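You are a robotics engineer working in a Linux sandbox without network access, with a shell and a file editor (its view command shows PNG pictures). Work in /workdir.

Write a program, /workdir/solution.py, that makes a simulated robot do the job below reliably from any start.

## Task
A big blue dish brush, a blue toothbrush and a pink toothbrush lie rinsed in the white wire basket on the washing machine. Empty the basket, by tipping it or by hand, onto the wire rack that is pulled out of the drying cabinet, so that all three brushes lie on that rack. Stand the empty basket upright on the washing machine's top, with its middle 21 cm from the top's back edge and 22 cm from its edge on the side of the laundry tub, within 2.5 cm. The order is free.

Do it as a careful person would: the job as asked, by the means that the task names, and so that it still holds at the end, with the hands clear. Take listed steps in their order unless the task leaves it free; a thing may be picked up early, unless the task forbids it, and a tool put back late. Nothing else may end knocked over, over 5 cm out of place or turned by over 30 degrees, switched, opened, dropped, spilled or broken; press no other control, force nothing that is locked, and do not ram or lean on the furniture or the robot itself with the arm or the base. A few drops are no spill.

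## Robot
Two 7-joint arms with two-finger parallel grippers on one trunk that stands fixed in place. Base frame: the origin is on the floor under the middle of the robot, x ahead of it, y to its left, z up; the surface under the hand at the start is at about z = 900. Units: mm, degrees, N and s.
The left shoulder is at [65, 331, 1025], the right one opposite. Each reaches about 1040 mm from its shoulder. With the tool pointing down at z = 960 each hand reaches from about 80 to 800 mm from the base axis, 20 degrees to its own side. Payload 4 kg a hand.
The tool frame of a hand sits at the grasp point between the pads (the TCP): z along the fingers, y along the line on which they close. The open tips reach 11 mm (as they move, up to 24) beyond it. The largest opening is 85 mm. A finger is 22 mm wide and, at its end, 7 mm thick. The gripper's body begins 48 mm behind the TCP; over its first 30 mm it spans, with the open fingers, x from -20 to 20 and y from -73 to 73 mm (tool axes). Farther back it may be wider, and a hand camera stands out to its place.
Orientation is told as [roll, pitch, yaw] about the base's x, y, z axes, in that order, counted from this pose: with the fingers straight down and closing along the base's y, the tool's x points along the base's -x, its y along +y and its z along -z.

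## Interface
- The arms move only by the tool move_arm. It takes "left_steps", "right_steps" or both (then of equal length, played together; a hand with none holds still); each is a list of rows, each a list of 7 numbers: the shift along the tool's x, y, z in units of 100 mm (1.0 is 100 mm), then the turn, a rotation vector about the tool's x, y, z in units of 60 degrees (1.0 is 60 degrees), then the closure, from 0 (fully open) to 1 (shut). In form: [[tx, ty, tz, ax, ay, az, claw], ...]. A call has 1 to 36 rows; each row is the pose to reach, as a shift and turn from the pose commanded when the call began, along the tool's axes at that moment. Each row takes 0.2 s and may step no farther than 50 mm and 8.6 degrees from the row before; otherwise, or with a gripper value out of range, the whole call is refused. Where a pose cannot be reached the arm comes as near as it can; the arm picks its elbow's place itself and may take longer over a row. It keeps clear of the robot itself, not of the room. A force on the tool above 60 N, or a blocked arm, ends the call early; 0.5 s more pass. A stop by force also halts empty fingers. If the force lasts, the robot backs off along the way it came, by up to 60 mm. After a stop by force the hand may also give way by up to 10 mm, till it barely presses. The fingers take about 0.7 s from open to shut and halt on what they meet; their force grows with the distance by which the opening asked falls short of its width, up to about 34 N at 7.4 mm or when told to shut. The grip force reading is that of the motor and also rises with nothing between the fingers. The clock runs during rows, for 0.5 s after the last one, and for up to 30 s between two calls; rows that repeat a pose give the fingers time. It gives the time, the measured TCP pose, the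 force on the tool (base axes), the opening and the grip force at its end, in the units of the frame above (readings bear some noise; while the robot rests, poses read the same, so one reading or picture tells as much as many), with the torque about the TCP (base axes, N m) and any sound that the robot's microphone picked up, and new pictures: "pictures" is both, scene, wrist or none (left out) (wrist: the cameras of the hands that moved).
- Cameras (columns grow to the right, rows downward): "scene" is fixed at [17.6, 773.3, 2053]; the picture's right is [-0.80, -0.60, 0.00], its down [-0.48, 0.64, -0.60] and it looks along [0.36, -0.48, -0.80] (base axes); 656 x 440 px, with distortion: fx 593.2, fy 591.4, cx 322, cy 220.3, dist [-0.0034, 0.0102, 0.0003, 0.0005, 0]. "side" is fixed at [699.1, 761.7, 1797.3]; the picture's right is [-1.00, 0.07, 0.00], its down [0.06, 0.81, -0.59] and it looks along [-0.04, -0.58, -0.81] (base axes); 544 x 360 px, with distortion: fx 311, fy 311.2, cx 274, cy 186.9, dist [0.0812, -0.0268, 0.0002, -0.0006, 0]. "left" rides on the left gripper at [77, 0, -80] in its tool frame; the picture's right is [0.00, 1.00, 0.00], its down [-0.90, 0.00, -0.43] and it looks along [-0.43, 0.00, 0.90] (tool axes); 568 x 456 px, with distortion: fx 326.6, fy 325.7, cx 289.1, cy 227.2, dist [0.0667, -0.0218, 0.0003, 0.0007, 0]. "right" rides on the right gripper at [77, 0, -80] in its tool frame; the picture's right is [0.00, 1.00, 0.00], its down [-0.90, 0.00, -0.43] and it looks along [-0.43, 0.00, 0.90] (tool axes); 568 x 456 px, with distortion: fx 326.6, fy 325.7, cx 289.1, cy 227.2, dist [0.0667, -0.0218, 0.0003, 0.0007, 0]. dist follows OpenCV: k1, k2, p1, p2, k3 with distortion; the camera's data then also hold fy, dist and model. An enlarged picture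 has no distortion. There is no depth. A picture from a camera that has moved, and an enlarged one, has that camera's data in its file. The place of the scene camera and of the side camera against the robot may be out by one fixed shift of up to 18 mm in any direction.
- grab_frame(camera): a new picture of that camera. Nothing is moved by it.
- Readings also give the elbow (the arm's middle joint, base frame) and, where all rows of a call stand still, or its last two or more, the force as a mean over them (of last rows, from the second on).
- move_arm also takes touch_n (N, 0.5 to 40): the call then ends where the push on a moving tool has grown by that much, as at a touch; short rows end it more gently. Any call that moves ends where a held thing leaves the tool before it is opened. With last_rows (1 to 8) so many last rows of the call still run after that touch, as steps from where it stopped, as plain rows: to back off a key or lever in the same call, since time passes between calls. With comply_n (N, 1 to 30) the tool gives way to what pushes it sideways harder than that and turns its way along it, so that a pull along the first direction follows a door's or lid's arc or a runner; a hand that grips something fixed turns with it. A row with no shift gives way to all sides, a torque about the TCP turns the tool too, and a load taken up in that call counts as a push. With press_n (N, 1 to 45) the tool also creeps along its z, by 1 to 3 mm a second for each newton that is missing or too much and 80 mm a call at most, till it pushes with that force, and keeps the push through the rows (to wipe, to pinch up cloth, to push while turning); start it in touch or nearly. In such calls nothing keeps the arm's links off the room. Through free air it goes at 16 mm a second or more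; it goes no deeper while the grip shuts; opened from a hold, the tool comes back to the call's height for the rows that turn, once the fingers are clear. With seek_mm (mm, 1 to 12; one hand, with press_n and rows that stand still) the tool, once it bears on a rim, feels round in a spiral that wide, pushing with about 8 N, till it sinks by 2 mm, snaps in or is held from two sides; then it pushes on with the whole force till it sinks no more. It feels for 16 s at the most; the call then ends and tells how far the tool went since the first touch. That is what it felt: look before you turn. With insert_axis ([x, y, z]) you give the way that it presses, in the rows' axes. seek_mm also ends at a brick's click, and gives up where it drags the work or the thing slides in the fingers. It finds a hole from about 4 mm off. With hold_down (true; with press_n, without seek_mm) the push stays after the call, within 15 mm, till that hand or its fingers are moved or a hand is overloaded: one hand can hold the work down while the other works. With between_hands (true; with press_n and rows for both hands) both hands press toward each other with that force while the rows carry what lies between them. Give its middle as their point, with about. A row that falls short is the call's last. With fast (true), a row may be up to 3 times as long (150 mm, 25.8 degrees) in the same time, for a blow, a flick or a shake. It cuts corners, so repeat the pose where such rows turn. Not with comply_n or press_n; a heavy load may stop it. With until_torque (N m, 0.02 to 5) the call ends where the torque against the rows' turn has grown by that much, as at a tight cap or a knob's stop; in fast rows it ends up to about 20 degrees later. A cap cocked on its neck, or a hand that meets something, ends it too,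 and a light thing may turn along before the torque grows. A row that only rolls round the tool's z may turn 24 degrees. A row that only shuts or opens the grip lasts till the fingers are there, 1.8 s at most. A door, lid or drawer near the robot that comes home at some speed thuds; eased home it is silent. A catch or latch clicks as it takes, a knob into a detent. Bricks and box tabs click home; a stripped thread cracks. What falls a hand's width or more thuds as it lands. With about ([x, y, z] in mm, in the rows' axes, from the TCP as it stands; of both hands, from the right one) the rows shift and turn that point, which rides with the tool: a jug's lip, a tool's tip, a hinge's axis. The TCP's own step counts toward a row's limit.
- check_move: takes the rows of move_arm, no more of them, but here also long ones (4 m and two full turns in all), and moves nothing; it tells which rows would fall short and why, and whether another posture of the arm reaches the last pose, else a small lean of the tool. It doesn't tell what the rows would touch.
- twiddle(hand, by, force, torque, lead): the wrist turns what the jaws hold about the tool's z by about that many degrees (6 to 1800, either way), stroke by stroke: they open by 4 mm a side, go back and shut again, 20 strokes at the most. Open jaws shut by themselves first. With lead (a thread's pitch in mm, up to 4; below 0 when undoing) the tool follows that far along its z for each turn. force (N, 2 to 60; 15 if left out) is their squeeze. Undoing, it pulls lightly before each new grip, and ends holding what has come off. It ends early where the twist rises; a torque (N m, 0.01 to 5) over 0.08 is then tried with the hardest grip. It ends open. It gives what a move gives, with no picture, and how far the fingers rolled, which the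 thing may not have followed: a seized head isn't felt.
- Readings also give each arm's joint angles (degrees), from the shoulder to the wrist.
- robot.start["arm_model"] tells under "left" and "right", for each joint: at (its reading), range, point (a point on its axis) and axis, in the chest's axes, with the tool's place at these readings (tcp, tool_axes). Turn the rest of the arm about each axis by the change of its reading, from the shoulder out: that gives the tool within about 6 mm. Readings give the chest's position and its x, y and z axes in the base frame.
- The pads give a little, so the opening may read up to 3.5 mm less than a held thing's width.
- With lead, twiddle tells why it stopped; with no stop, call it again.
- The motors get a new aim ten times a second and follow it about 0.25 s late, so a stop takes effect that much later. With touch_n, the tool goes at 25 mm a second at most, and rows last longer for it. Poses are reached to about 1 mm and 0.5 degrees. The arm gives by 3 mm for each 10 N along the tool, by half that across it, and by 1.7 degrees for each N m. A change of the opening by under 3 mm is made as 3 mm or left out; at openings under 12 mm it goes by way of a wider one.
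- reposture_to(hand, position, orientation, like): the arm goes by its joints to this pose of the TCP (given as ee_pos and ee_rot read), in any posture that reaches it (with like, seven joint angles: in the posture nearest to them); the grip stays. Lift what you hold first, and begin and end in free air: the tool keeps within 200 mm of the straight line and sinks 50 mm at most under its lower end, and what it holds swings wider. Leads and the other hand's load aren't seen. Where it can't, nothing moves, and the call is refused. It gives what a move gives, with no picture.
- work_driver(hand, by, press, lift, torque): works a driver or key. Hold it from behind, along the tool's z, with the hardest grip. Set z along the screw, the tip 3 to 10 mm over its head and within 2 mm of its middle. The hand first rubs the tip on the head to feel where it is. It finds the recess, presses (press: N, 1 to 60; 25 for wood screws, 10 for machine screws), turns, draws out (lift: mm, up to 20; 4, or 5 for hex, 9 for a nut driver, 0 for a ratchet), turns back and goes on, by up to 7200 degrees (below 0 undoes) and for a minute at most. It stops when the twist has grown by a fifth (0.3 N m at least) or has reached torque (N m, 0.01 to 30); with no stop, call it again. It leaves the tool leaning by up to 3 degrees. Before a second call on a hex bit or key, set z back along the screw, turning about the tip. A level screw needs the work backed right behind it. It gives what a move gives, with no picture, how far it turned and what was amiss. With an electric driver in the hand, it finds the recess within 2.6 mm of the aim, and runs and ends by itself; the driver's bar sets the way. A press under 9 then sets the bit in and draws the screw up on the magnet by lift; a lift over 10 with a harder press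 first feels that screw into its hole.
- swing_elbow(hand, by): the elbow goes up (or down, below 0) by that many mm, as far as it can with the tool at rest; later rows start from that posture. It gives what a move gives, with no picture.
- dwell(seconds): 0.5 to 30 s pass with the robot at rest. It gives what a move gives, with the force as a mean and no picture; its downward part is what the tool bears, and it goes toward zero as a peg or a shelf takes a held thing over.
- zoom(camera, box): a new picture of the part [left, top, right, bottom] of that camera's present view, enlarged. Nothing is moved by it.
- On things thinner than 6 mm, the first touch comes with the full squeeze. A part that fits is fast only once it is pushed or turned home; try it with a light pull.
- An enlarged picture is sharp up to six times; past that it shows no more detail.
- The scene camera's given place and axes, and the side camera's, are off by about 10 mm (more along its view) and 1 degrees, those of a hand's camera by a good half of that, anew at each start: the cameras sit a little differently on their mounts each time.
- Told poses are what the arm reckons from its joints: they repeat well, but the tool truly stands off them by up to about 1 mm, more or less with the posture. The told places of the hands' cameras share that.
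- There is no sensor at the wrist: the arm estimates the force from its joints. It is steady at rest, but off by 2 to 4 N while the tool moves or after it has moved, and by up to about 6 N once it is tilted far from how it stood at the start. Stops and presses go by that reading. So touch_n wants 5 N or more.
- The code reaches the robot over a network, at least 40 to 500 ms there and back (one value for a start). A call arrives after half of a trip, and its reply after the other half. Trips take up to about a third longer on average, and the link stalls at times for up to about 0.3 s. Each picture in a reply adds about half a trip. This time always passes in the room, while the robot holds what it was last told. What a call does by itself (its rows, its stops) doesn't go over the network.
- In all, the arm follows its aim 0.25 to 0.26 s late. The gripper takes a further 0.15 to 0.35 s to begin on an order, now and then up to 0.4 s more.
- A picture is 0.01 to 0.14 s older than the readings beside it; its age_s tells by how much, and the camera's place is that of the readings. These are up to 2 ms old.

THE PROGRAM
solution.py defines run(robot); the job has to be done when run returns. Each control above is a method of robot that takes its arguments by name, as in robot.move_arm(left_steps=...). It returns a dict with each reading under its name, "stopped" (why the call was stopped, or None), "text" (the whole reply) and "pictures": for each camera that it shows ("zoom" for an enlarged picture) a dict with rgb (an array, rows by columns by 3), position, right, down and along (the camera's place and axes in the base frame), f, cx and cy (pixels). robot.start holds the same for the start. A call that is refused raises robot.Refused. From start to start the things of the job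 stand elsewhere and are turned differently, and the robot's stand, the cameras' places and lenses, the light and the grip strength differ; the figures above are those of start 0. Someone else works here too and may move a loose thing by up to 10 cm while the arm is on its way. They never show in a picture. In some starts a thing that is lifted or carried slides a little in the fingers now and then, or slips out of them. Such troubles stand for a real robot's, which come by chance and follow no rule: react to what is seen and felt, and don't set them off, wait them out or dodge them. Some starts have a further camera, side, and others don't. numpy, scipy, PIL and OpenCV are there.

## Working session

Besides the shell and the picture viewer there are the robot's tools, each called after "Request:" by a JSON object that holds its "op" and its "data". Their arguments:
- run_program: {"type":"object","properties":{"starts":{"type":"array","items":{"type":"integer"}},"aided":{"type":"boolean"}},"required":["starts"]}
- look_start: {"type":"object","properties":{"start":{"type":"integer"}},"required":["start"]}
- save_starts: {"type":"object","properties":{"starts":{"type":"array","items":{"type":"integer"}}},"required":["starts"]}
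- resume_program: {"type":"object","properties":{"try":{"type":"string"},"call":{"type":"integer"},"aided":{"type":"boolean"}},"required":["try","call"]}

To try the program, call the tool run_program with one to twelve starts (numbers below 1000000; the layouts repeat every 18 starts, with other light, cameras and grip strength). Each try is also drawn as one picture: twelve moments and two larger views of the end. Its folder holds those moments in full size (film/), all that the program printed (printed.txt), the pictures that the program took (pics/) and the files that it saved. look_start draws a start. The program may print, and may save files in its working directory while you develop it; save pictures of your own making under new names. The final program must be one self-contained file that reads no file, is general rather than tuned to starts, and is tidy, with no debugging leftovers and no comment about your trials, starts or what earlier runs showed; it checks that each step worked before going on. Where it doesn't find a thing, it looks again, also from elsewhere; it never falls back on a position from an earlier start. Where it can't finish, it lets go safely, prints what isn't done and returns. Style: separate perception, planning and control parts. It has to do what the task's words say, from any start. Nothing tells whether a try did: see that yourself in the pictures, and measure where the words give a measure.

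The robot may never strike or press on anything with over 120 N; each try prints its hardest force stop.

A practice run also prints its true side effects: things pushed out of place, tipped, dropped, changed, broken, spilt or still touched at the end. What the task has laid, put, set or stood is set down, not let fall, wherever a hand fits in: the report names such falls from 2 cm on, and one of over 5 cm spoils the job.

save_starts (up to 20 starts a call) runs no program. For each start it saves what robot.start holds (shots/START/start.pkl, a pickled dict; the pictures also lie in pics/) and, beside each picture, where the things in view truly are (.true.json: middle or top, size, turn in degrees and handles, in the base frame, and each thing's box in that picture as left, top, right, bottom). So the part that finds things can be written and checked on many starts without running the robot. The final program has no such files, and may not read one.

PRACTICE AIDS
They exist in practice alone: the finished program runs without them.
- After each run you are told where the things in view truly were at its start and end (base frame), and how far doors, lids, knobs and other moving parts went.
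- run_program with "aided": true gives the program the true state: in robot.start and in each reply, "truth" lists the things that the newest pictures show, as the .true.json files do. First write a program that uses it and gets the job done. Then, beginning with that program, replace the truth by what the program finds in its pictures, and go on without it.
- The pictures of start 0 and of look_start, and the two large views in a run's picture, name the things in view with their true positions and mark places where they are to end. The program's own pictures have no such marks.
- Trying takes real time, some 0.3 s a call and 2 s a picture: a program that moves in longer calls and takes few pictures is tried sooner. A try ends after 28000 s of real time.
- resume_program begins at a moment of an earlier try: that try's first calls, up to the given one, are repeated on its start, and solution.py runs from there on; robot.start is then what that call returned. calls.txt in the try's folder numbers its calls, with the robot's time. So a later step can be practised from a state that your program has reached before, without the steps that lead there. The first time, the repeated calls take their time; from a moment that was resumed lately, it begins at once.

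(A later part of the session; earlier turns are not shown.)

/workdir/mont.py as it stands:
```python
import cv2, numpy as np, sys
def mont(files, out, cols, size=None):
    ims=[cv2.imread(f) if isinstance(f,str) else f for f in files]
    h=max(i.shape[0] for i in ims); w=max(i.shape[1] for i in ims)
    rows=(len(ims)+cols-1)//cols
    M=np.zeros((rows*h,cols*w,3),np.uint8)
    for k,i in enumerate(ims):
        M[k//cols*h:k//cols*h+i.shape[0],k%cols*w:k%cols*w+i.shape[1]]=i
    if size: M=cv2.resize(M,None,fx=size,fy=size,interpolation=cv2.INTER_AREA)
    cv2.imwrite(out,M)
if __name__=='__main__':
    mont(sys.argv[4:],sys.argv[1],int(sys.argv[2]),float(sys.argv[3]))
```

View /workdir/v/a.png

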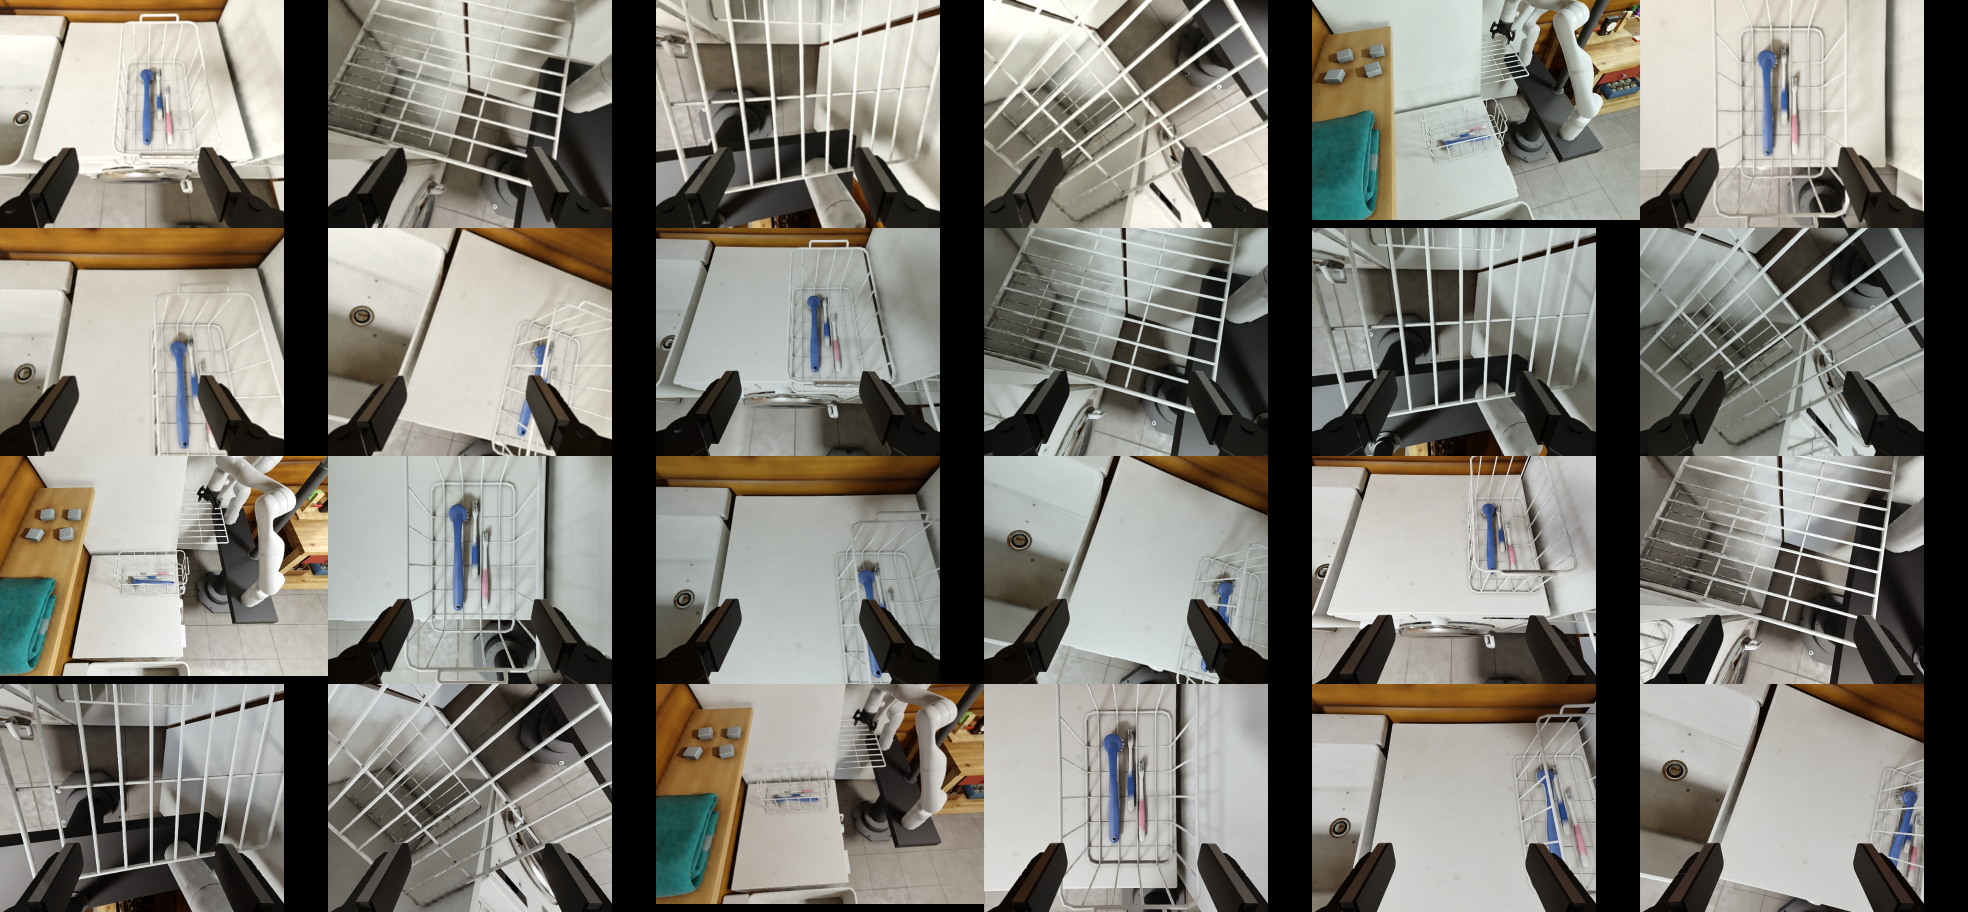

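```bash
cd /workdir && mkdir -p src && cat > src/a_head.py <<'E'
"""Empty the wire basket onto the drying rack by hand, then stand the basket at its place.

The left hand does the work and the looking; the right arm is folded out of its way.
Parts: shapes (the build of the things), perception, planning, control, and the job itself.
Units are mm, degrees and N, in the base frame unless said otherwise.
"""
from dataclasses import dataclass, replace
from itertools import product

import cv2
import numpy as np
from scipy.ndimage import map_coordinates
from scipy.spatial.transform import Rotation

# ======================================================================================
# Geometry and shapes
# ======================================================================================

UP = np.array([0.0, 0.0, 1.0])
FINGERS_DOWN = np.diag([-1.0, 1.0, -1.0])


def turn(axis, angle):
    return Rotation.from_rotvec(np.asarray(axis, float) * angle, degrees=True).as_matrix()


def heading(angle):
    return np.array([np.cos(np.radians(angle)), np.sin(np.radians(angle)), 0.0])


def bearing(vector):
    return float(np.degrees(np.arctan2(vector[1], vector[0])))


def wrap(angle, period=360.0):
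    return (angle + period / 2) % period - period / 2


def tool_axes(facing, lean=0.0, toward=None):
    """Tool axes with the camera on the side `facing` and the fingers leaning `toward`."""
    toward = facing if toward is None else toward
    return turn(heading(toward - 90), lean) @ turn(UP, facing + 180) @ FINGERS_DOWN


@dataclass(frozen=True)
class Pose:
    """A pose of the tool."""
    at: np.ndarray
    axes: np.ndarray

    def shifted(self, by):
        return Pose(self.at + by, self.axes)

    def world(self, points):
        return self.at + np.asarray(points, float) @ self.axes.T


@dataclass(frozen=True)
class Frame:
    """The place and turn of an upright thing."""
    x: float
    y: float
    z: float
    yaw: float

    @property
    def at(self):
        return np.array([self.x, self.y, self.z])

    def world(self, points):
        return self.at + np.asarray(points, float) @ turn(UP, self.yaw).T

    def local(self, points):
        return (np.asarray(points, float) - self.at) @ turn(UP, self.yaw)

    def child(self, point, yaw=0.0):
        return Frame(*self.world(point), self.yaw + yaw)


class Outline:
    """Straight lines (start, end, thickness) that a thing shows, in its own frame.

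    A line with a thickness is a wire; one without is an edge with the bright side on its left.
    """

    def __init__(self, lines, spacing):
        self.lines = [(np.array(a, float), np.array(b, float), t) for a, b, t in lines]
        self.wires = self.lines[0][2] > 0
        points, directions, thickness = [], [], []
        for start, end, thick in self.lines:
            length = np.linalg.norm(end - start)
            count = max(2, round(length / spacing))
            points.append(start + np.outer((np.arange(count) + 0.5) / count, end - start))
            directions += [(end - start) / length] * count
            thickness += [thick] * count
        self.points = np.vstack(points)
        self.directions = np.array(directions)
        self.thickness = np.array(thickness, float)
        self.radius = np.hypot(self.points[:, 0], self.points[:, 1]).max() + spacing

    def level_groups(self):
        """The level lines, grouped by height and direction."""
        groups = {}
        for start, end, _ in self.lines:
            if start[2] == end[2]:
                groups.setdefault((start[2], bearing(end - start)), []).append((start, end))
        return groups


def wire_ring(half, height, corner, thickness):
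    a, b = half
    return ([((corner - a, s * b, height), (a - corner, s * b, height), thickness) for s in (-1, 1)]
            + [((s * a, corner - b, height), (s * a, b - corner, height), thickness) for s in (-1, 1)])


# The basket, from the middle of its foot.
BASKET_HALF = np.array([180.0, 100.0])
BASKET_WALL = 3.5
BASKET_FLOOR = 6.0
BASKET_RIM = 153.0
BASKET_TOP = 170.0
BASKET_HANDLE = np.array([196.0, 52.0])


def basket_outline():
    a, b = BASKET_HALF
    lines = wire_ring(BASKET_HALF, 2, 22, 5) + wire_ring(BASKET_HALF, BASKET_RIM, 22, 6)
    for y in (-65, -20, 25, 70):
        lines.append(((8 - a, y, 2), (a - 8, y, 2), 3))
        lines += [((s * a, y, 12), (s * a, y, BASKET_RIM - 6), 3) for s in (-1, 1)]
    for x in range(-140, 101, 60):
        lines.append(((x, 8 - b, 0), (x, b - 8, 0), 3))
        lines += [((x, s * b, 12), (x, s * b, BASKET_RIM - 6), 3) for s in (-1, 1)]
    return Outline(lines, 12)


# The rack, from the middle of its top.
RACK_HALF = np.array([250.0, 237.0])
RACK_HEIGHT = 900.0


def rack_outline():
    a, b = RACK_HALF
    lines = wire_ring(RACK_HALF, -2.5, 15, 6)
    lines += [((5 - a, y, -2.5), (a - 5, y, -2.5), 5) for y in range(-163, 188, 50)]
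    lines += [((x, 5 - b, -9), (x, b - 5, -9), 5) for x in (-83, 83)]
    return Outline(lines, 14)


# The washing machine, from the middle of its top: x to the back, y to the laundry tub.
# The drying cabinet stands flush with its front on the other side, a shelf hangs over its back.
WASHER_HALF = np.array([274.0, 298.0])
WASHER_HEIGHT = 850.0
SHELF_DEPTH = 260.0
SHELF_CLEAR = 470.0
BASKET_GOAL = np.array([WASHER_HALF[0] - 210, WASHER_HALF[1] - 220, 0])


def washer_outline():
    corners = [(sx * WASHER_HALF[0], sy * WASHER_HALF[1], 0)
               for sx, sy in ((-1, -1), (1, -1), (1, 1), (-1, 1))]
    return Outline([(corners[i - 1], corners[i], 0) for i in range(4)], 12)


BASKET, RACK, WASHER = basket_outline(), rack_outline(), washer_outline()


@dataclass(frozen=True)
class Brush:
    """The build of a brush. Lengths count from the middle of its coloured part to the head."""
    name: str
    colour: str
    coloured: float
    tail: float
    head: float
    width: float
    head_width: float
    handle_height: float
    grip_range: tuple


DISH_BRUSH = Brush("dish brush", "blue", 250, -125, 125, 23, 50, 22, (-70, 40))
PINK_BRUSH = Brush("pink toothbrush", "pink", 72, -57, 133, 15, 13, 4.5, (-24, 18))
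BLUE_BRUSH = Brush("blue toothbrush", "blue", 55, -63, 127, 15, 13, 4.5, (-24, 18))
BRUSHES = (DISH_BRUSH, PINK_BRUSH, BLUE_BRUSH)

# The hand, in the tool frame.
FULL_OPENING = 85.0
FINGER_THICKNESS = 7.0
FINGER_HALF_WIDTH = 11.0
CAMERA_MOUNT = np.array([77.0, 0.0, -80.0])
CAMERA_TILT = 25.4


def tip_length(opening):
    """How far the finger tips reach beyond the TCP."""
    return np.sqrt(57.0 ** 2 - (opening / 2 - 5) ** 2) - 33


def taper(near, far, count=5):
    """Points on the edges between two rectangles (x from, x to, y from, y to, z)."""
    rows = np.linspace(near, far, count)
    return np.vstack([rows[:, [i, j, 4]] for i in (0, 1) for j in (2, 3)])


def finger_parts(opening):
    """The convex parts of both fingers."""
    gap, tip, knuckle = opening / 2, tip_length(opening), 59 + 0.165 * opening
    pad = (-FINGER_HALF_WIDTH, FINGER_HALF_WIDTH, gap, gap + FINGER_THICKNESS)
    joint = (-17, 17, gap, gap + 24, tip - 46)
    parts = [taper((*pad, tip), (-11, 11, gap, gap + 13, tip - 38)),
             taper((-13, 13, gap, gap + 13, tip - 36), joint, 2),
             taper(joint, (-19, 19, 5, knuckle, -70), 7),
             taper((-19, 19, 5, knuckle, -70), (-19, 19, 5, knuckle, -84), 3)]
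    return parts + [part * [1, -1, 1] for part in parts]


def hand_points(opening):
    """Points on the fingers, the body, its two boxes, the camera bar and the wrist."""
    boxes = [(-58, -33, -18, 18, -79, -122), (62, 98, -14, 14, -79, -119),
             (30, 75, -46, 46, -138, -171), (-38, 38, -16, 16, -90, -270),
             (-16, 16, -40, 40, -90, -270), (-27, 27, -27, 27, -90, -270),
             (-46, 46, -68, 68, -270, -350)]
    return np.vstack(finger_parts(opening)
                     + [taper((*box[:4], box[4]), (*box[:4], box[5]), 8) for box in boxes])


E
cat > src/b_perception.py <<'E'
# ======================================================================================
# Perception
# ======================================================================================

NO_OFFSET = np.zeros(6)
SCAN_CELL = 2.5


class View:
    """A picture of the hand camera.

    `offset` is how the camera sits off its told pose: a shift and a turn in its own axes.
    """

    def __init__(self, picture, opening, offset=NO_OFFSET):
        self.rgb = np.asarray(picture["rgb"], np.float32)
        self.offset = offset
        self.told_at = np.array(picture["position"], float)
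        left, _, right = np.linalg.svd(np.array([picture[k] for k in ("right", "down", "along")]).T)
        self.told_axes = left @ right
        self.focal = np.array([picture["f"], picture.get("fy", picture["f"])])
        self.centre = np.array([picture["cx"], picture["cy"]])
        self.distortion = np.array(picture.get("dist", np.zeros(5)), float)
        self.shade = np.log(self.rgb.mean(2) + 20)
        self.whiteness = np.log(self.rgb.min(2) + 20)
        self.free = self._free_of_fingers(opening)

    def _pixels(self, points):
        depth = np.maximum(points[..., 2], 1.0)
        x, y = points[..., 0] / depth, points[..., 1] / depth
        k1, k2, p1, p2, k3 = self.distortion
        r = np.minimum(x * x + y * y, 1.6)
        gain = 1 + r * (k1 + r * (k2 + r * k3))
        bent = np.stack([x * gain + 2 * p1 * x * y + p2 * (r + 2 * x * x),
                         y * gain + 2 * p2 * x * y + p1 * (r + 2 * y * y)], -1)
        return bent * self.focal + self.centre

    def _free_of_fingers(self, opening):
        sin, cos = np.sin(np.radians(CAMERA_TILT)), np.cos(np.radians(CAMERA_TILT))
        axes = np.array([[0, 1, 0], [-cos, 0, -sin], [-sin, 0, cos]]).T
        hidden = np.zeros(self.rgb.shape[:2], np.uint8)
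        for part in finger_parts(opening):
            pixels = self._pixels((part - CAMERA_MOUNT) @ axes - self.offset[:3])
            cv2.fillConvexPoly(hidden, cv2.convexHull(pixels.astype(np.int32)), 1)
        hidden = cv2.dilate(hidden, np.ones((21, 21), np.uint8))
        hidden[:4] = hidden[-4:] = hidden[:, :4] = hidden[:, -4:] = 1
        return (1 - hidden).astype(np.float32)

    def project(self, points, offset=None):
        """The pixels and depths of points."""
        offset = self.offset if offset is None else offset
        seen = ((points - self.told_at) @ self.told_axes - offset[:3]) @ turn(offset[3:], 1)
        return self._pixels(seen), seen[..., 2]

    def rectify(self, images, frame, xs, ys):
        """The images as they would look laid flat on a level plane, indexed [x, y]."""
        grid = np.stack(np.meshgrid(xs, ys, [0.0], indexing="ij"), -1)[:, :, 0]
        pixels, depth = self.project(frame.world(grid))
        pixels[depth < 30] = -10
        pixels = np.clip(pixels, -10, 5000).astype(np.float32)
        return [cv2.remap(image, pixels, None, cv2.INTER_LINEAR) for image in images]

    def colour_mask(self, colour):
        """Where the picture is blue or pink, judged against its own white."""
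        dimmest = self.rgb.min(2)
        white = self.rgb[dimmest >= np.percentile(dimmest, 70)].mean(0)
        balanced = cv2.GaussianBlur(self.rgb * (white.mean() / white), (0, 0), 0.8)
        red, green, blue = cv2.split(balanced + 8)
        if colour == "blue":
            mask = (blue > 1.4 * red) & (blue > 1.2 * green) & (blue > 50)
        else:
            mask = (red > 1.22 * green) & (blue > 1.03 * green) & (red > 1.06 * blue) & (red > 60)
        return mask.astype(np.float32)


@dataclass(frozen=True)
class Fit:
    """An outline laid over pictures: `support` is the share of its visible lines found there."""
    frame: Frame
    offset: np.ndarray
    support: float
    visible: float


class LineEvidence:
    """How much each place of a level plane looks like a wire or an edge of some direction."""

    def __init__(self, view, frame, ticks, wires):
        image, free = view.rectify([view.shade if wires else view.whiteness, view.free],
                                   frame, ticks, ticks)
        image = cv2.GaussianBlur(image, (0, 0), 0.8 if wires else 1.2)
        self.wires = wires
        self.free = cv2.erode(free, np.ones((7, 7), np.uint8))
        self.dx, self.dy = np.gradient(image)
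        self.dxx, self.dxy = np.gradient(self.dx)
        self.dyy = np.gradient(self.dy, axis=1)

    def along(self, direction):
        nx, ny, _ = heading(direction + 90).astype(np.float32)
        if self.wires:
            across = self.dxx * nx * nx + 2 * self.dxy * nx * ny + self.dyy * ny * ny
            strength = np.maximum(abs(across) - abs(self.dxx + self.dyy - across), 0)
            strength = strength / (strength + 0.008)
        else:
            strength = np.maximum(self.dx * nx + self.dy * ny, 0)
            strength = strength / (strength + 0.05)
        strength = cv2.dilate(strength * self.free, np.ones((3, 3), np.uint8))
        return (strength - cv2.blur(strength, (13, 13))) * self.free


def scan(views, outline, around, span, turns, count):
    """The likeliest frames of an outline within `span` of a frame, among the given turns."""
    half, steps = int(outline.radius / SCAN_CELL) + 1, int(span / SCAN_CELL)
    ticks = np.arange(-half - steps, half + steps + 1) * SCAN_CELL
    groups = outline.level_groups()
    evidence = {height: [LineEvidence(view, around.child(UP * height), ticks, outline.wires)
                         for view in views] for height, _ in groups}
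    scores = np.zeros((len(turns), 2 * steps + 1, 2 * steps + 1), np.float32)
    for score, yaw in zip(scores, turns):
        for (height, direction), lines in groups.items():
            template = np.zeros((2 * half + 1, 2 * half + 1), np.float32)
            for line in lines:
                cells = np.rint(np.array(line) @ turn(UP, yaw).T / SCAN_CELL + half).astype(int)
                cv2.line(template, cells[0, 1::-1].tolist(), cells[1, 1::-1].tolist(), 1.0)
            seen = sum(layer.along(yaw + direction) for layer in evidence[height])
            slant = np.abs(heading(yaw)).max()
            score += cv2.matchTemplate(seen, template, cv2.TM_CCORR) / slant
    frames = []
    for _ in range(count):
        k, i, j = np.unravel_index(scores.argmax(), scores.shape)
        frames.append(around.child(np.array([i - steps, j - steps, 0]) * SCAN_CELL, turns[k]))
        scores[abs(turns - turns[k]) < 6, max(i - 6, 0):i + 7, max(j - 6, 0):j + 7] = -np.inf
    return frames


class LineMatch:
    """Where the points of an outline show in a view, searched for across each line."""

    def __init__(self, view, outline, frame, offset, reach):
        pixels, depth = view.project(frame.world(outline.points), offset)
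        along = view.project(frame.world(outline.points + outline.directions), offset)[0] - pixels
        scale = view.focal[0] / np.maximum(depth, 1)
        length = np.linalg.norm(along, axis=1)
        free = map_coordinates(view.free, pixels[:, ::-1].T, order=0) > 0
        seen = np.flatnonzero(free & (depth > 50) & (length > 0.3 * scale))
        pixels, along = pixels[seen], along[seen] / length[seen, None]
        normal = along[:, ::-1] * [1, -1]
        half = outline.thickness[seen] * scale[seen] / 2
        shifts = np.arange(-reach, reach + 0.01, 0.5)
        image = view.shade if outline.wires else view.whiteness

        def profile(aside):
            at = pixels[:, None] + normal[:, None] * (shifts + aside[:, None])[..., None]
            at = at + along[:, None] * np.array([-3.0, 0.0, 3.0])[:, None, None, None]
            return map_coordinates(image, [at[..., 1], at[..., 0]], order=1, mode="nearest").mean(0)

        if outline.wires:
            first = profile(0.9 - half) - profile(-0.9 - half)
            second = profile(half - 0.9) - profile(half + 0.9)
            strength = (np.sqrt(np.maximum(first, 0) * np.maximum(second, 0))
                        + 0.15 * (abs(first) + abs(second)))
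        else:
            strength = profile(half + 1.2) - profile(half - 1.2)
        best = (strength * (1 - 0.4 * (shifts / reach) ** 2)).argmax(1)
        found = (strength[np.arange(len(seen)), best] > 0.012) & (abs(shifts[best]) < reach)
        self.view, self.visible = view, len(seen)
        self.points, self.normal = outline.points[seen[found]], normal[found]
        self.pixels = pixels[found] + self.normal * shifts[best[found], None]

    def errors(self, frame, offset):
        pixels = self.view.project(frame.world(self.points), offset)[0]
        return ((pixels - self.pixels) * self.normal).sum(1)


def refine(views, outline, frame, height_doubt, calibrate=False):
    """Fit an outline's frame to the views and, if asked, the camera's offset along with it."""
    state = np.r_[frame.x, frame.y, frame.z, frame.yaw, views[0].offset]
    prior = np.r_[state[:4], NO_OFFSET]
    doubt = np.array([100, 100, height_doubt, 30, 6, 6, 6, 0.7, 0.7, 0.7])
    free = 10 if calibrate else 4

    def errors(values):
        return np.concatenate([m.errors(Frame(*values[:4]), values[4:]) for m in matches])

    for reach in (16, 12, 9, 6, 4, 4, 3) if calibrate else (8, 6, 4, 3):
        matches = [LineMatch(view, outline, Frame(*state[:4]), state[4:], reach) for view in views]
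        for _ in range(3):
            now = errors(state)
            slope = np.column_stack([(errors(state + 0.01 * step) - now) / 0.01
                                     for step in np.eye(10)[:free]])
            weight = 0.1 / (1 + (now / (0.25 * reach)) ** 2)
            system = slope.T @ (slope * weight[:, None]) + np.diag(doubt[:free] ** -2.0)
            pull = slope.T @ (weight * now) + ((state - prior) / doubt ** 2)[:free]
            state[:free] -= np.linalg.solve(system, pull)
    matches = [LineMatch(view, outline, Frame(*state[:4]), state[4:], 7) for view in views]
    visible = sum(match.visible for match in matches)
    support = (abs(errors(state)) < 2.1).sum() / max(visible, 1)
    return Fit(Frame(*state[:4]), state[4:], support, visible / len(views) / len(outline.points))


def find_outline(views, outline, around, span, turns, height_doubt, least_support, calibrate=False):
    """The best fit of an outline near a frame, or None if the views don't bear it out."""
    fits = [refine(views, outline, frame, height_doubt, calibrate)
            for frame in scan(views, outline, around, span, turns, 3)]
    best = max(fits, key=lambda fit: fit.support * fit.visible ** 0.5)
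    return best if best.support >= least_support and best.visible > 0.3 else None


E
cat > t_fit.py <<'E'
import pickle, time, sys, glob
exec(open('src/a_head.py').read()+open('src/b_perception.py').read())
np.set_printoptions(precision=1,suppress=True,linewidth=200)
def tr(L):
    T={}
    for l in L:
        t=l['truth']; t=t['things'] if isinstance(t,dict) else t
        for a in t: T[a['name']]=a
    return T
def d(f,p): return 'None' if f is None else f"{f.frame.at-p} {f.frame.yaw:.1f} s{f.support:.2f} v{f.visible:.2f}"
for s in (1,3,7,9,10,11):
    L=pickle.load(open(f'runs/006_start{s}/log.pkl','rb')); T=tr(L); P={l['tag']:l['pic'] for l in L}
    w=np.array(T['washing machine top']['top']); b=np.array(T['freezer basket']['centre'])-[0,0,85]; r=np.array(T['top of the middle drying rack']['top'])
    t=time.time()
    W=find_outline([View(P['S1'],85)],WASHER,Frame(800,300,850,0),200,np.arange(-12,12.1,1),0.1,0); t1=time.time()
    R=find_outline([View(P[k],85) for k in('R0','R1','R2')],RACK,W.frame.child([-355,-585,50]),120,np.arange(-6,6.1,1),5,0,True); t2=time.time()
    o=R.offset
    B1=find_outline([View(P['S1'],85,o)],BASKET,W.frame,260,np.arange(-10,10.1,2),5,0); t3=time.time()
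    B=find_outline([View(P['B0'],85,o)],BASKET,B1.frame,130,np.arange(-10,10.1,2),5,0)
    W2=find_outline([View(P[k],85,o) for k in('S1','W0')],WASHER,W.frame,60,np.arange(-3,3.1,1),0.1,0)
    print(s,'W',d(W,w),'| R',d(R,r),o,'\n   B1',d(B1,b),'| B',d(B,b),'| W2',d(W2,w),np.diff([t,t1,t2,t3]))
E
python3 t_fit.py
```

```text
1 W [-7.9  9.2 -0. ] 1.0 s0.80 v0.90 | R [-2.8 -0.3  2.8] 0.2 s0.92 v0.63 [ 4.   1.3 -3.6  0.5  0.4  0.1] 
   B1 [-4.1  1.2  5.1] 0.2 s0.83 v0.88 | B [-2.8  0.9  4.2] 0.2 s0.89 v0.87 | W2 [1.  0.5 0. ] 0.5 s0.82 v0.72 [2.1 2.7 0.9]
3 W [-0.4 -3.5  0. ] -0.1 s0.88 v0.90 | R [-2.4 -1.9  1.8] -0.1 s0.90 v0.63 [ 1.9  0.8 -2.5 -0.3 -0.3  0.2] 
   B1 [-3.2 -1.1  2.2] -0.1 s0.80 v0.93 | B [-2.3  0.   2.3] -0.1 s0.90 v0.87 | W2 [-4.1 -0.9 -0. ] 0.1 s0.91 v0.71 [1.5 2.  0.7]
7 W [-1.2  5.2  0. ] -0.3 s0.61 v0.90 | R [-1.1  0.4  1.5] 0.1 s0.94 v0.61 [ 0.2  2.5  5.6  0.1  0.1 -0.2] 
   B1 [-1.5  1.8  2.3] -0.0 s0.84 v0.97 | B [-0.8  1.2  1.7] 0.2 s0.93 v0.88 | W2 [-1.7 -0.3  0. ] 0.1 s0.93 v0.71 [1.5 1.9 0.7]
9 W [ 8.9 -2.5  0. ] 0.0 s0.87 v0.92 | R [ 0.8 -1.5  1.8] 0.1 s0.92 v0.62 [ 0.5  1.8 -2.8 -0.3 -0.1 -0.3] 
   B1 [ 0.6 -0.1  3.7] 0.1 s0.80 v0.87 | B [ 0.9 -0.7  2.6] 0.2 s0.90 v0.86 | W2 [ 1.7 -1.9  0. ] 0.3 s0.95 v0.72 [1.4 1.9 0.7]
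10 W [ 3.1 -1.6 -0. ] 0.1 s0.56 v0.91 | R [-1.2 -3.5  0.5] 0.2 s0.93 v0.60 [-2.2 -5.8  9.3 -0.2 -0.1 -0.4] 
   B1 [ 0.  -1.4  3. ] 0.2 s0.78 v0.98 | B [-0.6 -1.5  1.7] 0.3 s0.91 v0.89 | W2 [-1.2 -3.  -0. ] 0.3 s0.94 v0.72 [1.6 3.3 0.9]
11 W [73.4  1.3  0. ] 0.6 s0.82 v1.00 | R [ 1.  -0.6  2.2] 0.4 s0.93 v0.62 [ 1.3  4.   1.1  0.6  0.  -0. ] 
   B1 [1.2 0.8 5.3] 0.4 s0.77 v0.87 | B [1.2 0.7 3.9] 0.4 s0.88 v0.88 | W2 [5.1 0.2 0. ] 0.6 s0.85 v0.71 [1.9 2.8 0.8]
```

```bash
cd /workdir && cat > t2.py <<'E'
import pickle
from mont import mont
exec(open('src/a_head.py').read()+open('src/b_perception.py').read())
def draw(V,outline,frame,col=(0,0,255),im=None):
    im=V.rgb[:,:,::-1].astype(np.uint8).copy() if im is None else im
    uv,z=V.project(frame.world(outline.points))
    for p in uv[z>50]: cv2.circle(im,tuple(np.clip(p*16,-1e5,1e5).astype(int)),16,col,-1,cv2.LINE_AA,4)
    return im
if __name__=='__main__':
    ims=[]
    for s in (11,7,3):
        L=pickle.load(open(f'runs/006_start{s}/log.pkl','rb')); V=View(L[0]['pic'],85)
        im=None
        for f,c in zip(scan([V],WASHER,Frame(800,300,850,0),200,np.arange(-12,12.1,1),3),((0,0,255),(0,255,0),(255,0,0))):
            F=refine([V],WASHER,f,.1); print(s,F.frame.at.round(),F.support,F.visible); im=draw(V,WASHER,F.frame,c,im)
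        im[V.free==0]//=2
        ims.append(im)
    mont(ims,'v/a.png',3)
E
python3 t2.py
```

```text
11 [775. 301. 850.] 0.8620689655172413 0.90625
11 [848. 301. 850.] 0.8229166666666666 1.0
11 [823. 301. 850.] 0.5721925133689839 0.9739583333333334
7 [774. 355. 850.] 0.6127167630057804 0.9010416666666666
7 [856. 355. 850.] 0.5260416666666666 1.0
7 [718. 356. 850.] 0.42073170731707316 0.8541666666666666
3 [775. 247. 850.] 0.8786127167630058 0.9010416666666666
3 [833. 247. 850.] 0.6614583333333334 1.0
3 [852. 247. 850.] 0.6197916666666666 1.0
```

View /workdir/v/a.png

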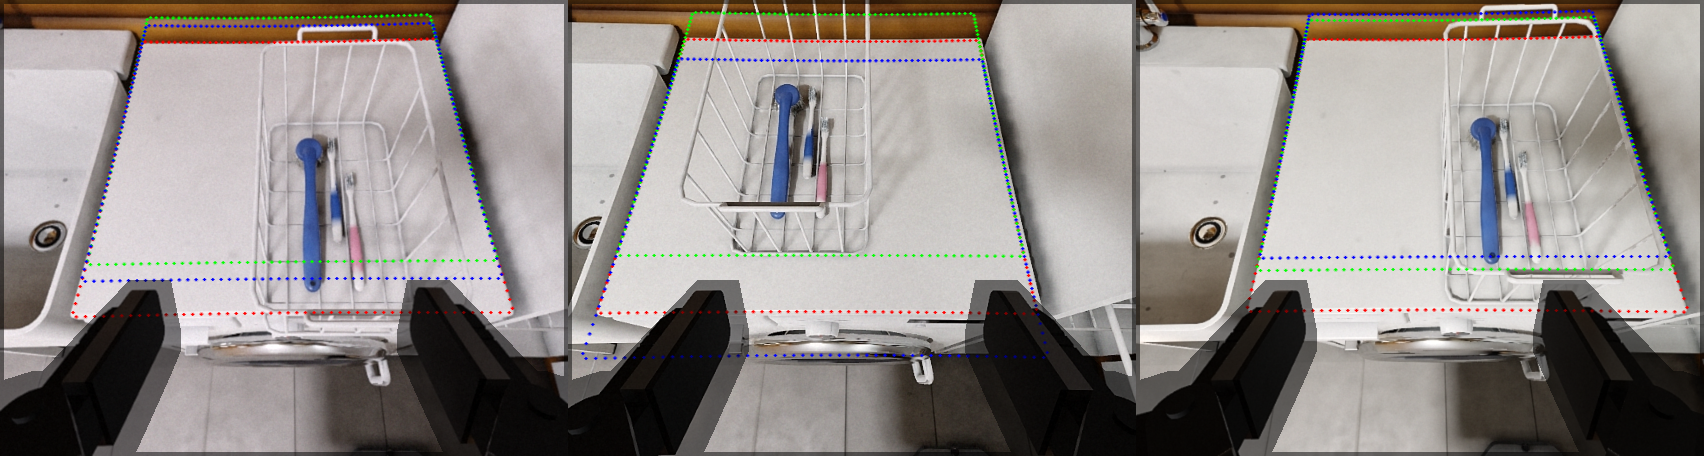

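```bash
cd /workdir; ls; ls src runs; cat src/a_head.py
```

```text
base.py
cam.py
dump.py
ex1.py
ex2.py
ex3.py
ex4.py
fit.npy
fitmodel.py
kin.py
mont.py
pics
runs
shots
solution.py
src
start0
t2.py
t_fit.py
v
runs:
002_start0
003_start0
004_start0
005_start0
006_start1
006_start10
006_start11
006_start3
006_start7
006_start9

src:
a_head.py
b_perception.py
"""Empty the wire basket onto the drying rack by hand, then stand the basket at its place.

The left hand does the work and the looking; the right arm is folded out of its way.
Parts: shapes (the build of the things), perception, planning, control, and the job itself.
Units are mm, degrees and N, in the base frame unless said otherwise.
"""
from dataclasses import dataclass, replace
from itertools import product

import cv2
import numpy as np
from scipy.ndimage import map_coordinates
from scipy.spatial.transform import Rotation

# ======================================================================================
# Geometry and shapes
# ======================================================================================

UP = np.array([0.0, 0.0, 1.0])
FINGERS_DOWN = np.diag([-1.0, 1.0, -1.0])


def turn(axis, angle):
    return Rotation.from_rotvec(np.asarray(axis, float) * angle, degrees=True).as_matrix()


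def heading(angle):
    return np.array([np.cos(np.radians(angle)), np.sin(np.radians(angle)), 0.0])


def bearing(vector):
    return float(np.degrees(np.arctan2(vector[1], vector[0])))


def wrap(angle, period=360.0):
    return (angle + period / 2) % period - period / 2


def tool_axes(facing, lean=0.0, toward=None):
    """Tool axes with the camera on the side `facing` and the fingers leaning `toward`."""
    toward = facing if toward is None else toward
    return turn(heading(toward - 90), lean) @ turn(UP, facing + 180) @ FINGERS_DOWN


@dataclass(frozen=True)
class Pose:
    """A pose of the tool."""
    at: np.ndarray
    axes: np.ndarray

    def shifted(self, by):
        return Pose(self.at + by, self.axes)

    def world(self, points):
        return self.at + np.asarray(points, float) @ self.axes.T


@dataclass(frozen=True)
class Frame:
    """The place and turn of an upright thing."""
    x: float
    y: float
    z: float
    yaw: float

    @property
    def at(self):
        return np.array([self.x, self.y, self.z])

    def world(self, points):
        return self.at + np.asarray(points, float) @ turn(UP, self.yaw).T

    def local(self, points):
        return (np.asarray(points, float) - self.at) @ turn(UP, self.yaw)

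    def child(self, point, yaw=0.0):
        return Frame(*self.world(point), self.yaw + yaw)


class Outline:
    """Straight lines (start, end, thickness) that a thing shows, in its own frame.

    A line with a thickness is a wire; one without is an edge with the bright side on its left.
    """

    def __init__(self, lines, spacing):
        self.lines = [(np.array(a, float), np.array(b, float), t) for a, b, t in lines]
        self.wires = self.lines[0][2] > 0
        points, directions, thickness = [], [], []
        for start, end, thick in self.lines:
            length = np.linalg.norm(end - start)
            count = max(2, round(length / spacing))
            points.append(start + np.outer((np.arange(count) + 0.5) / count, end - start))
            directions += [(end - start) / length] * count
            thickness += [thick] * count
        self.points = np.vstack(points)
        self.directions = np.array(directions)
        self.thickness = np.array(thickness, float)
        self.radius = np.hypot(self.points[:, 0], self.points[:, 1]).max() + spacing

    def level_groups(self):
        """The level lines, grouped by height and direction."""
        groups = {}
        for start, end, _ in self.lines:
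            if start[2] == end[2]:
                groups.setdefault((start[2], bearing(end - start)), []).append((start, end))
        return groups


def wire_ring(half, height, corner, thickness):
    a, b = half
    return ([((corner - a, s * b, height), (a - corner, s * b, height), thickness) for s in (-1, 1)]
            + [((s * a, corner - b, height), (s * a, b - corner, height), thickness) for s in (-1, 1)])


# The basket, from the middle of its foot.
BASKET_HALF = np.array([180.0, 100.0])
BASKET_WALL = 3.5
BASKET_FLOOR = 6.0
BASKET_RIM = 153.0
BASKET_TOP = 170.0
BASKET_HANDLE = np.array([196.0, 52.0])


def basket_outline():
    a, b = BASKET_HALF
    lines = wire_ring(BASKET_HALF, 2, 22, 5) + wire_ring(BASKET_HALF, BASKET_RIM, 22, 6)
    for y in (-65, -20, 25, 70):
        lines.append(((8 - a, y, 2), (a - 8, y, 2), 3))
        lines += [((s * a, y, 12), (s * a, y, BASKET_RIM - 6), 3) for s in (-1, 1)]
    for x in range(-140, 101, 60):
        lines.append(((x, 8 - b, 0), (x, b - 8, 0), 3))
        lines += [((x, s * b, 12), (x, s * b, BASKET_RIM - 6), 3) for s in (-1, 1)]
    return Outline(lines, 12)


# The rack, from the middle of its top.
RACK_HALF = np.array([250.0, 237.0])
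RACK_HEIGHT = 900.0


def rack_outline():
    a, b = RACK_HALF
    lines = wire_ring(RACK_HALF, -2.5, 15, 6)
    lines += [((5 - a, y, -2.5), (a - 5, y, -2.5), 5) for y in range(-163, 188, 50)]
    lines += [((x, 5 - b, -9), (x, b - 5, -9), 5) for x in (-83, 83)]
    return Outline(lines, 14)


# The washing machine, from the middle of its top: x to the back, y to the laundry tub.
# The drying cabinet stands flush with its front on the other side, a shelf hangs over its back.
WASHER_HALF = np.array([274.0, 298.0])
WASHER_HEIGHT = 850.0
SHELF_DEPTH = 260.0
SHELF_CLEAR = 470.0
BASKET_GOAL = np.array([WASHER_HALF[0] - 210, WASHER_HALF[1] - 220, 0])


def washer_outline():
    corners = [(sx * WASHER_HALF[0], sy * WASHER_HALF[1], 0)
               for sx, sy in ((-1, -1), (1, -1), (1, 1), (-1, 1))]
    return Outline([(corners[i - 1], corners[i], 0) for i in range(4)], 12)


BASKET, RACK, WASHER = basket_outline(), rack_outline(), washer_outline()


@dataclass(frozen=True)
class Brush:
    """The build of a brush. Lengths count from the middle of its coloured part to the head."""
    name: str
    colour: str
    coloured: float
    tail: float
    head: float
    width: float
    head_width: float
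    handle_height: float
    grip_range: tuple


DISH_BRUSH = Brush("dish brush", "blue", 250, -125, 125, 23, 50, 22, (-70, 40))
PINK_BRUSH = Brush("pink toothbrush", "pink", 72, -57, 133, 15, 13, 4.5, (-24, 18))
BLUE_BRUSH = Brush("blue toothbrush", "blue", 55, -63, 127, 15, 13, 4.5, (-24, 18))
BRUSHES = (DISH_BRUSH, PINK_BRUSH, BLUE_BRUSH)

# The hand, in the tool frame.
FULL_OPENING = 85.0
FINGER_THICKNESS = 7.0
FINGER_HALF_WIDTH = 11.0
CAMERA_MOUNT = np.array([77.0, 0.0, -80.0])
CAMERA_TILT = 25.4


def tip_length(opening):
    """How far the finger tips reach beyond the TCP."""
    return np.sqrt(57.0 ** 2 - (opening / 2 - 5) ** 2) - 33


def taper(near, far, count=5):
    """Points on the edges between two rectangles (x from, x to, y from, y to, z)."""
    rows = np.linspace(near, far, count)
    return np.vstack([rows[:, [i, j, 4]] for i in (0, 1) for j in (2, 3)])


def finger_parts(opening):
    """The convex parts of both fingers."""
    gap, tip, knuckle = opening / 2, tip_length(opening), 59 + 0.165 * opening
    pad = (-FINGER_HALF_WIDTH, FINGER_HALF_WIDTH, gap, gap + FINGER_THICKNESS)
    joint = (-17, 17, gap, gap + 24, tip - 46)
    parts = [taper((*pad, tip), (-11, 11, gap, gap + 13, tip - 38)),
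             taper((-13, 13, gap, gap + 13, tip - 36), joint, 2),
             taper(joint, (-19, 19, 5, knuckle, -70), 7),
             taper((-19, 19, 5, knuckle, -70), (-19, 19, 5, knuckle, -84), 3)]
    return parts + [part * [1, -1, 1] for part in parts]


def hand_points(opening):
    """Points on the fingers, the body, its two boxes, the camera bar and the wrist."""
    boxes = [(-58, -33, -18, 18, -79, -122), (62, 98, -14, 14, -79, -119),
             (30, 75, -46, 46, -138, -171), (-38, 38, -16, 16, -90, -270),
             (-16, 16, -40, 40, -90, -270), (-27, 27, -27, 27, -90, -270),
             (-46, 46, -68, 68, -270, -350)]
    return np.vstack(finger_parts(opening)
                     + [taper((*box[:4], box[4]), (*box[:4], box[5]), 8) for box in boxes])
```

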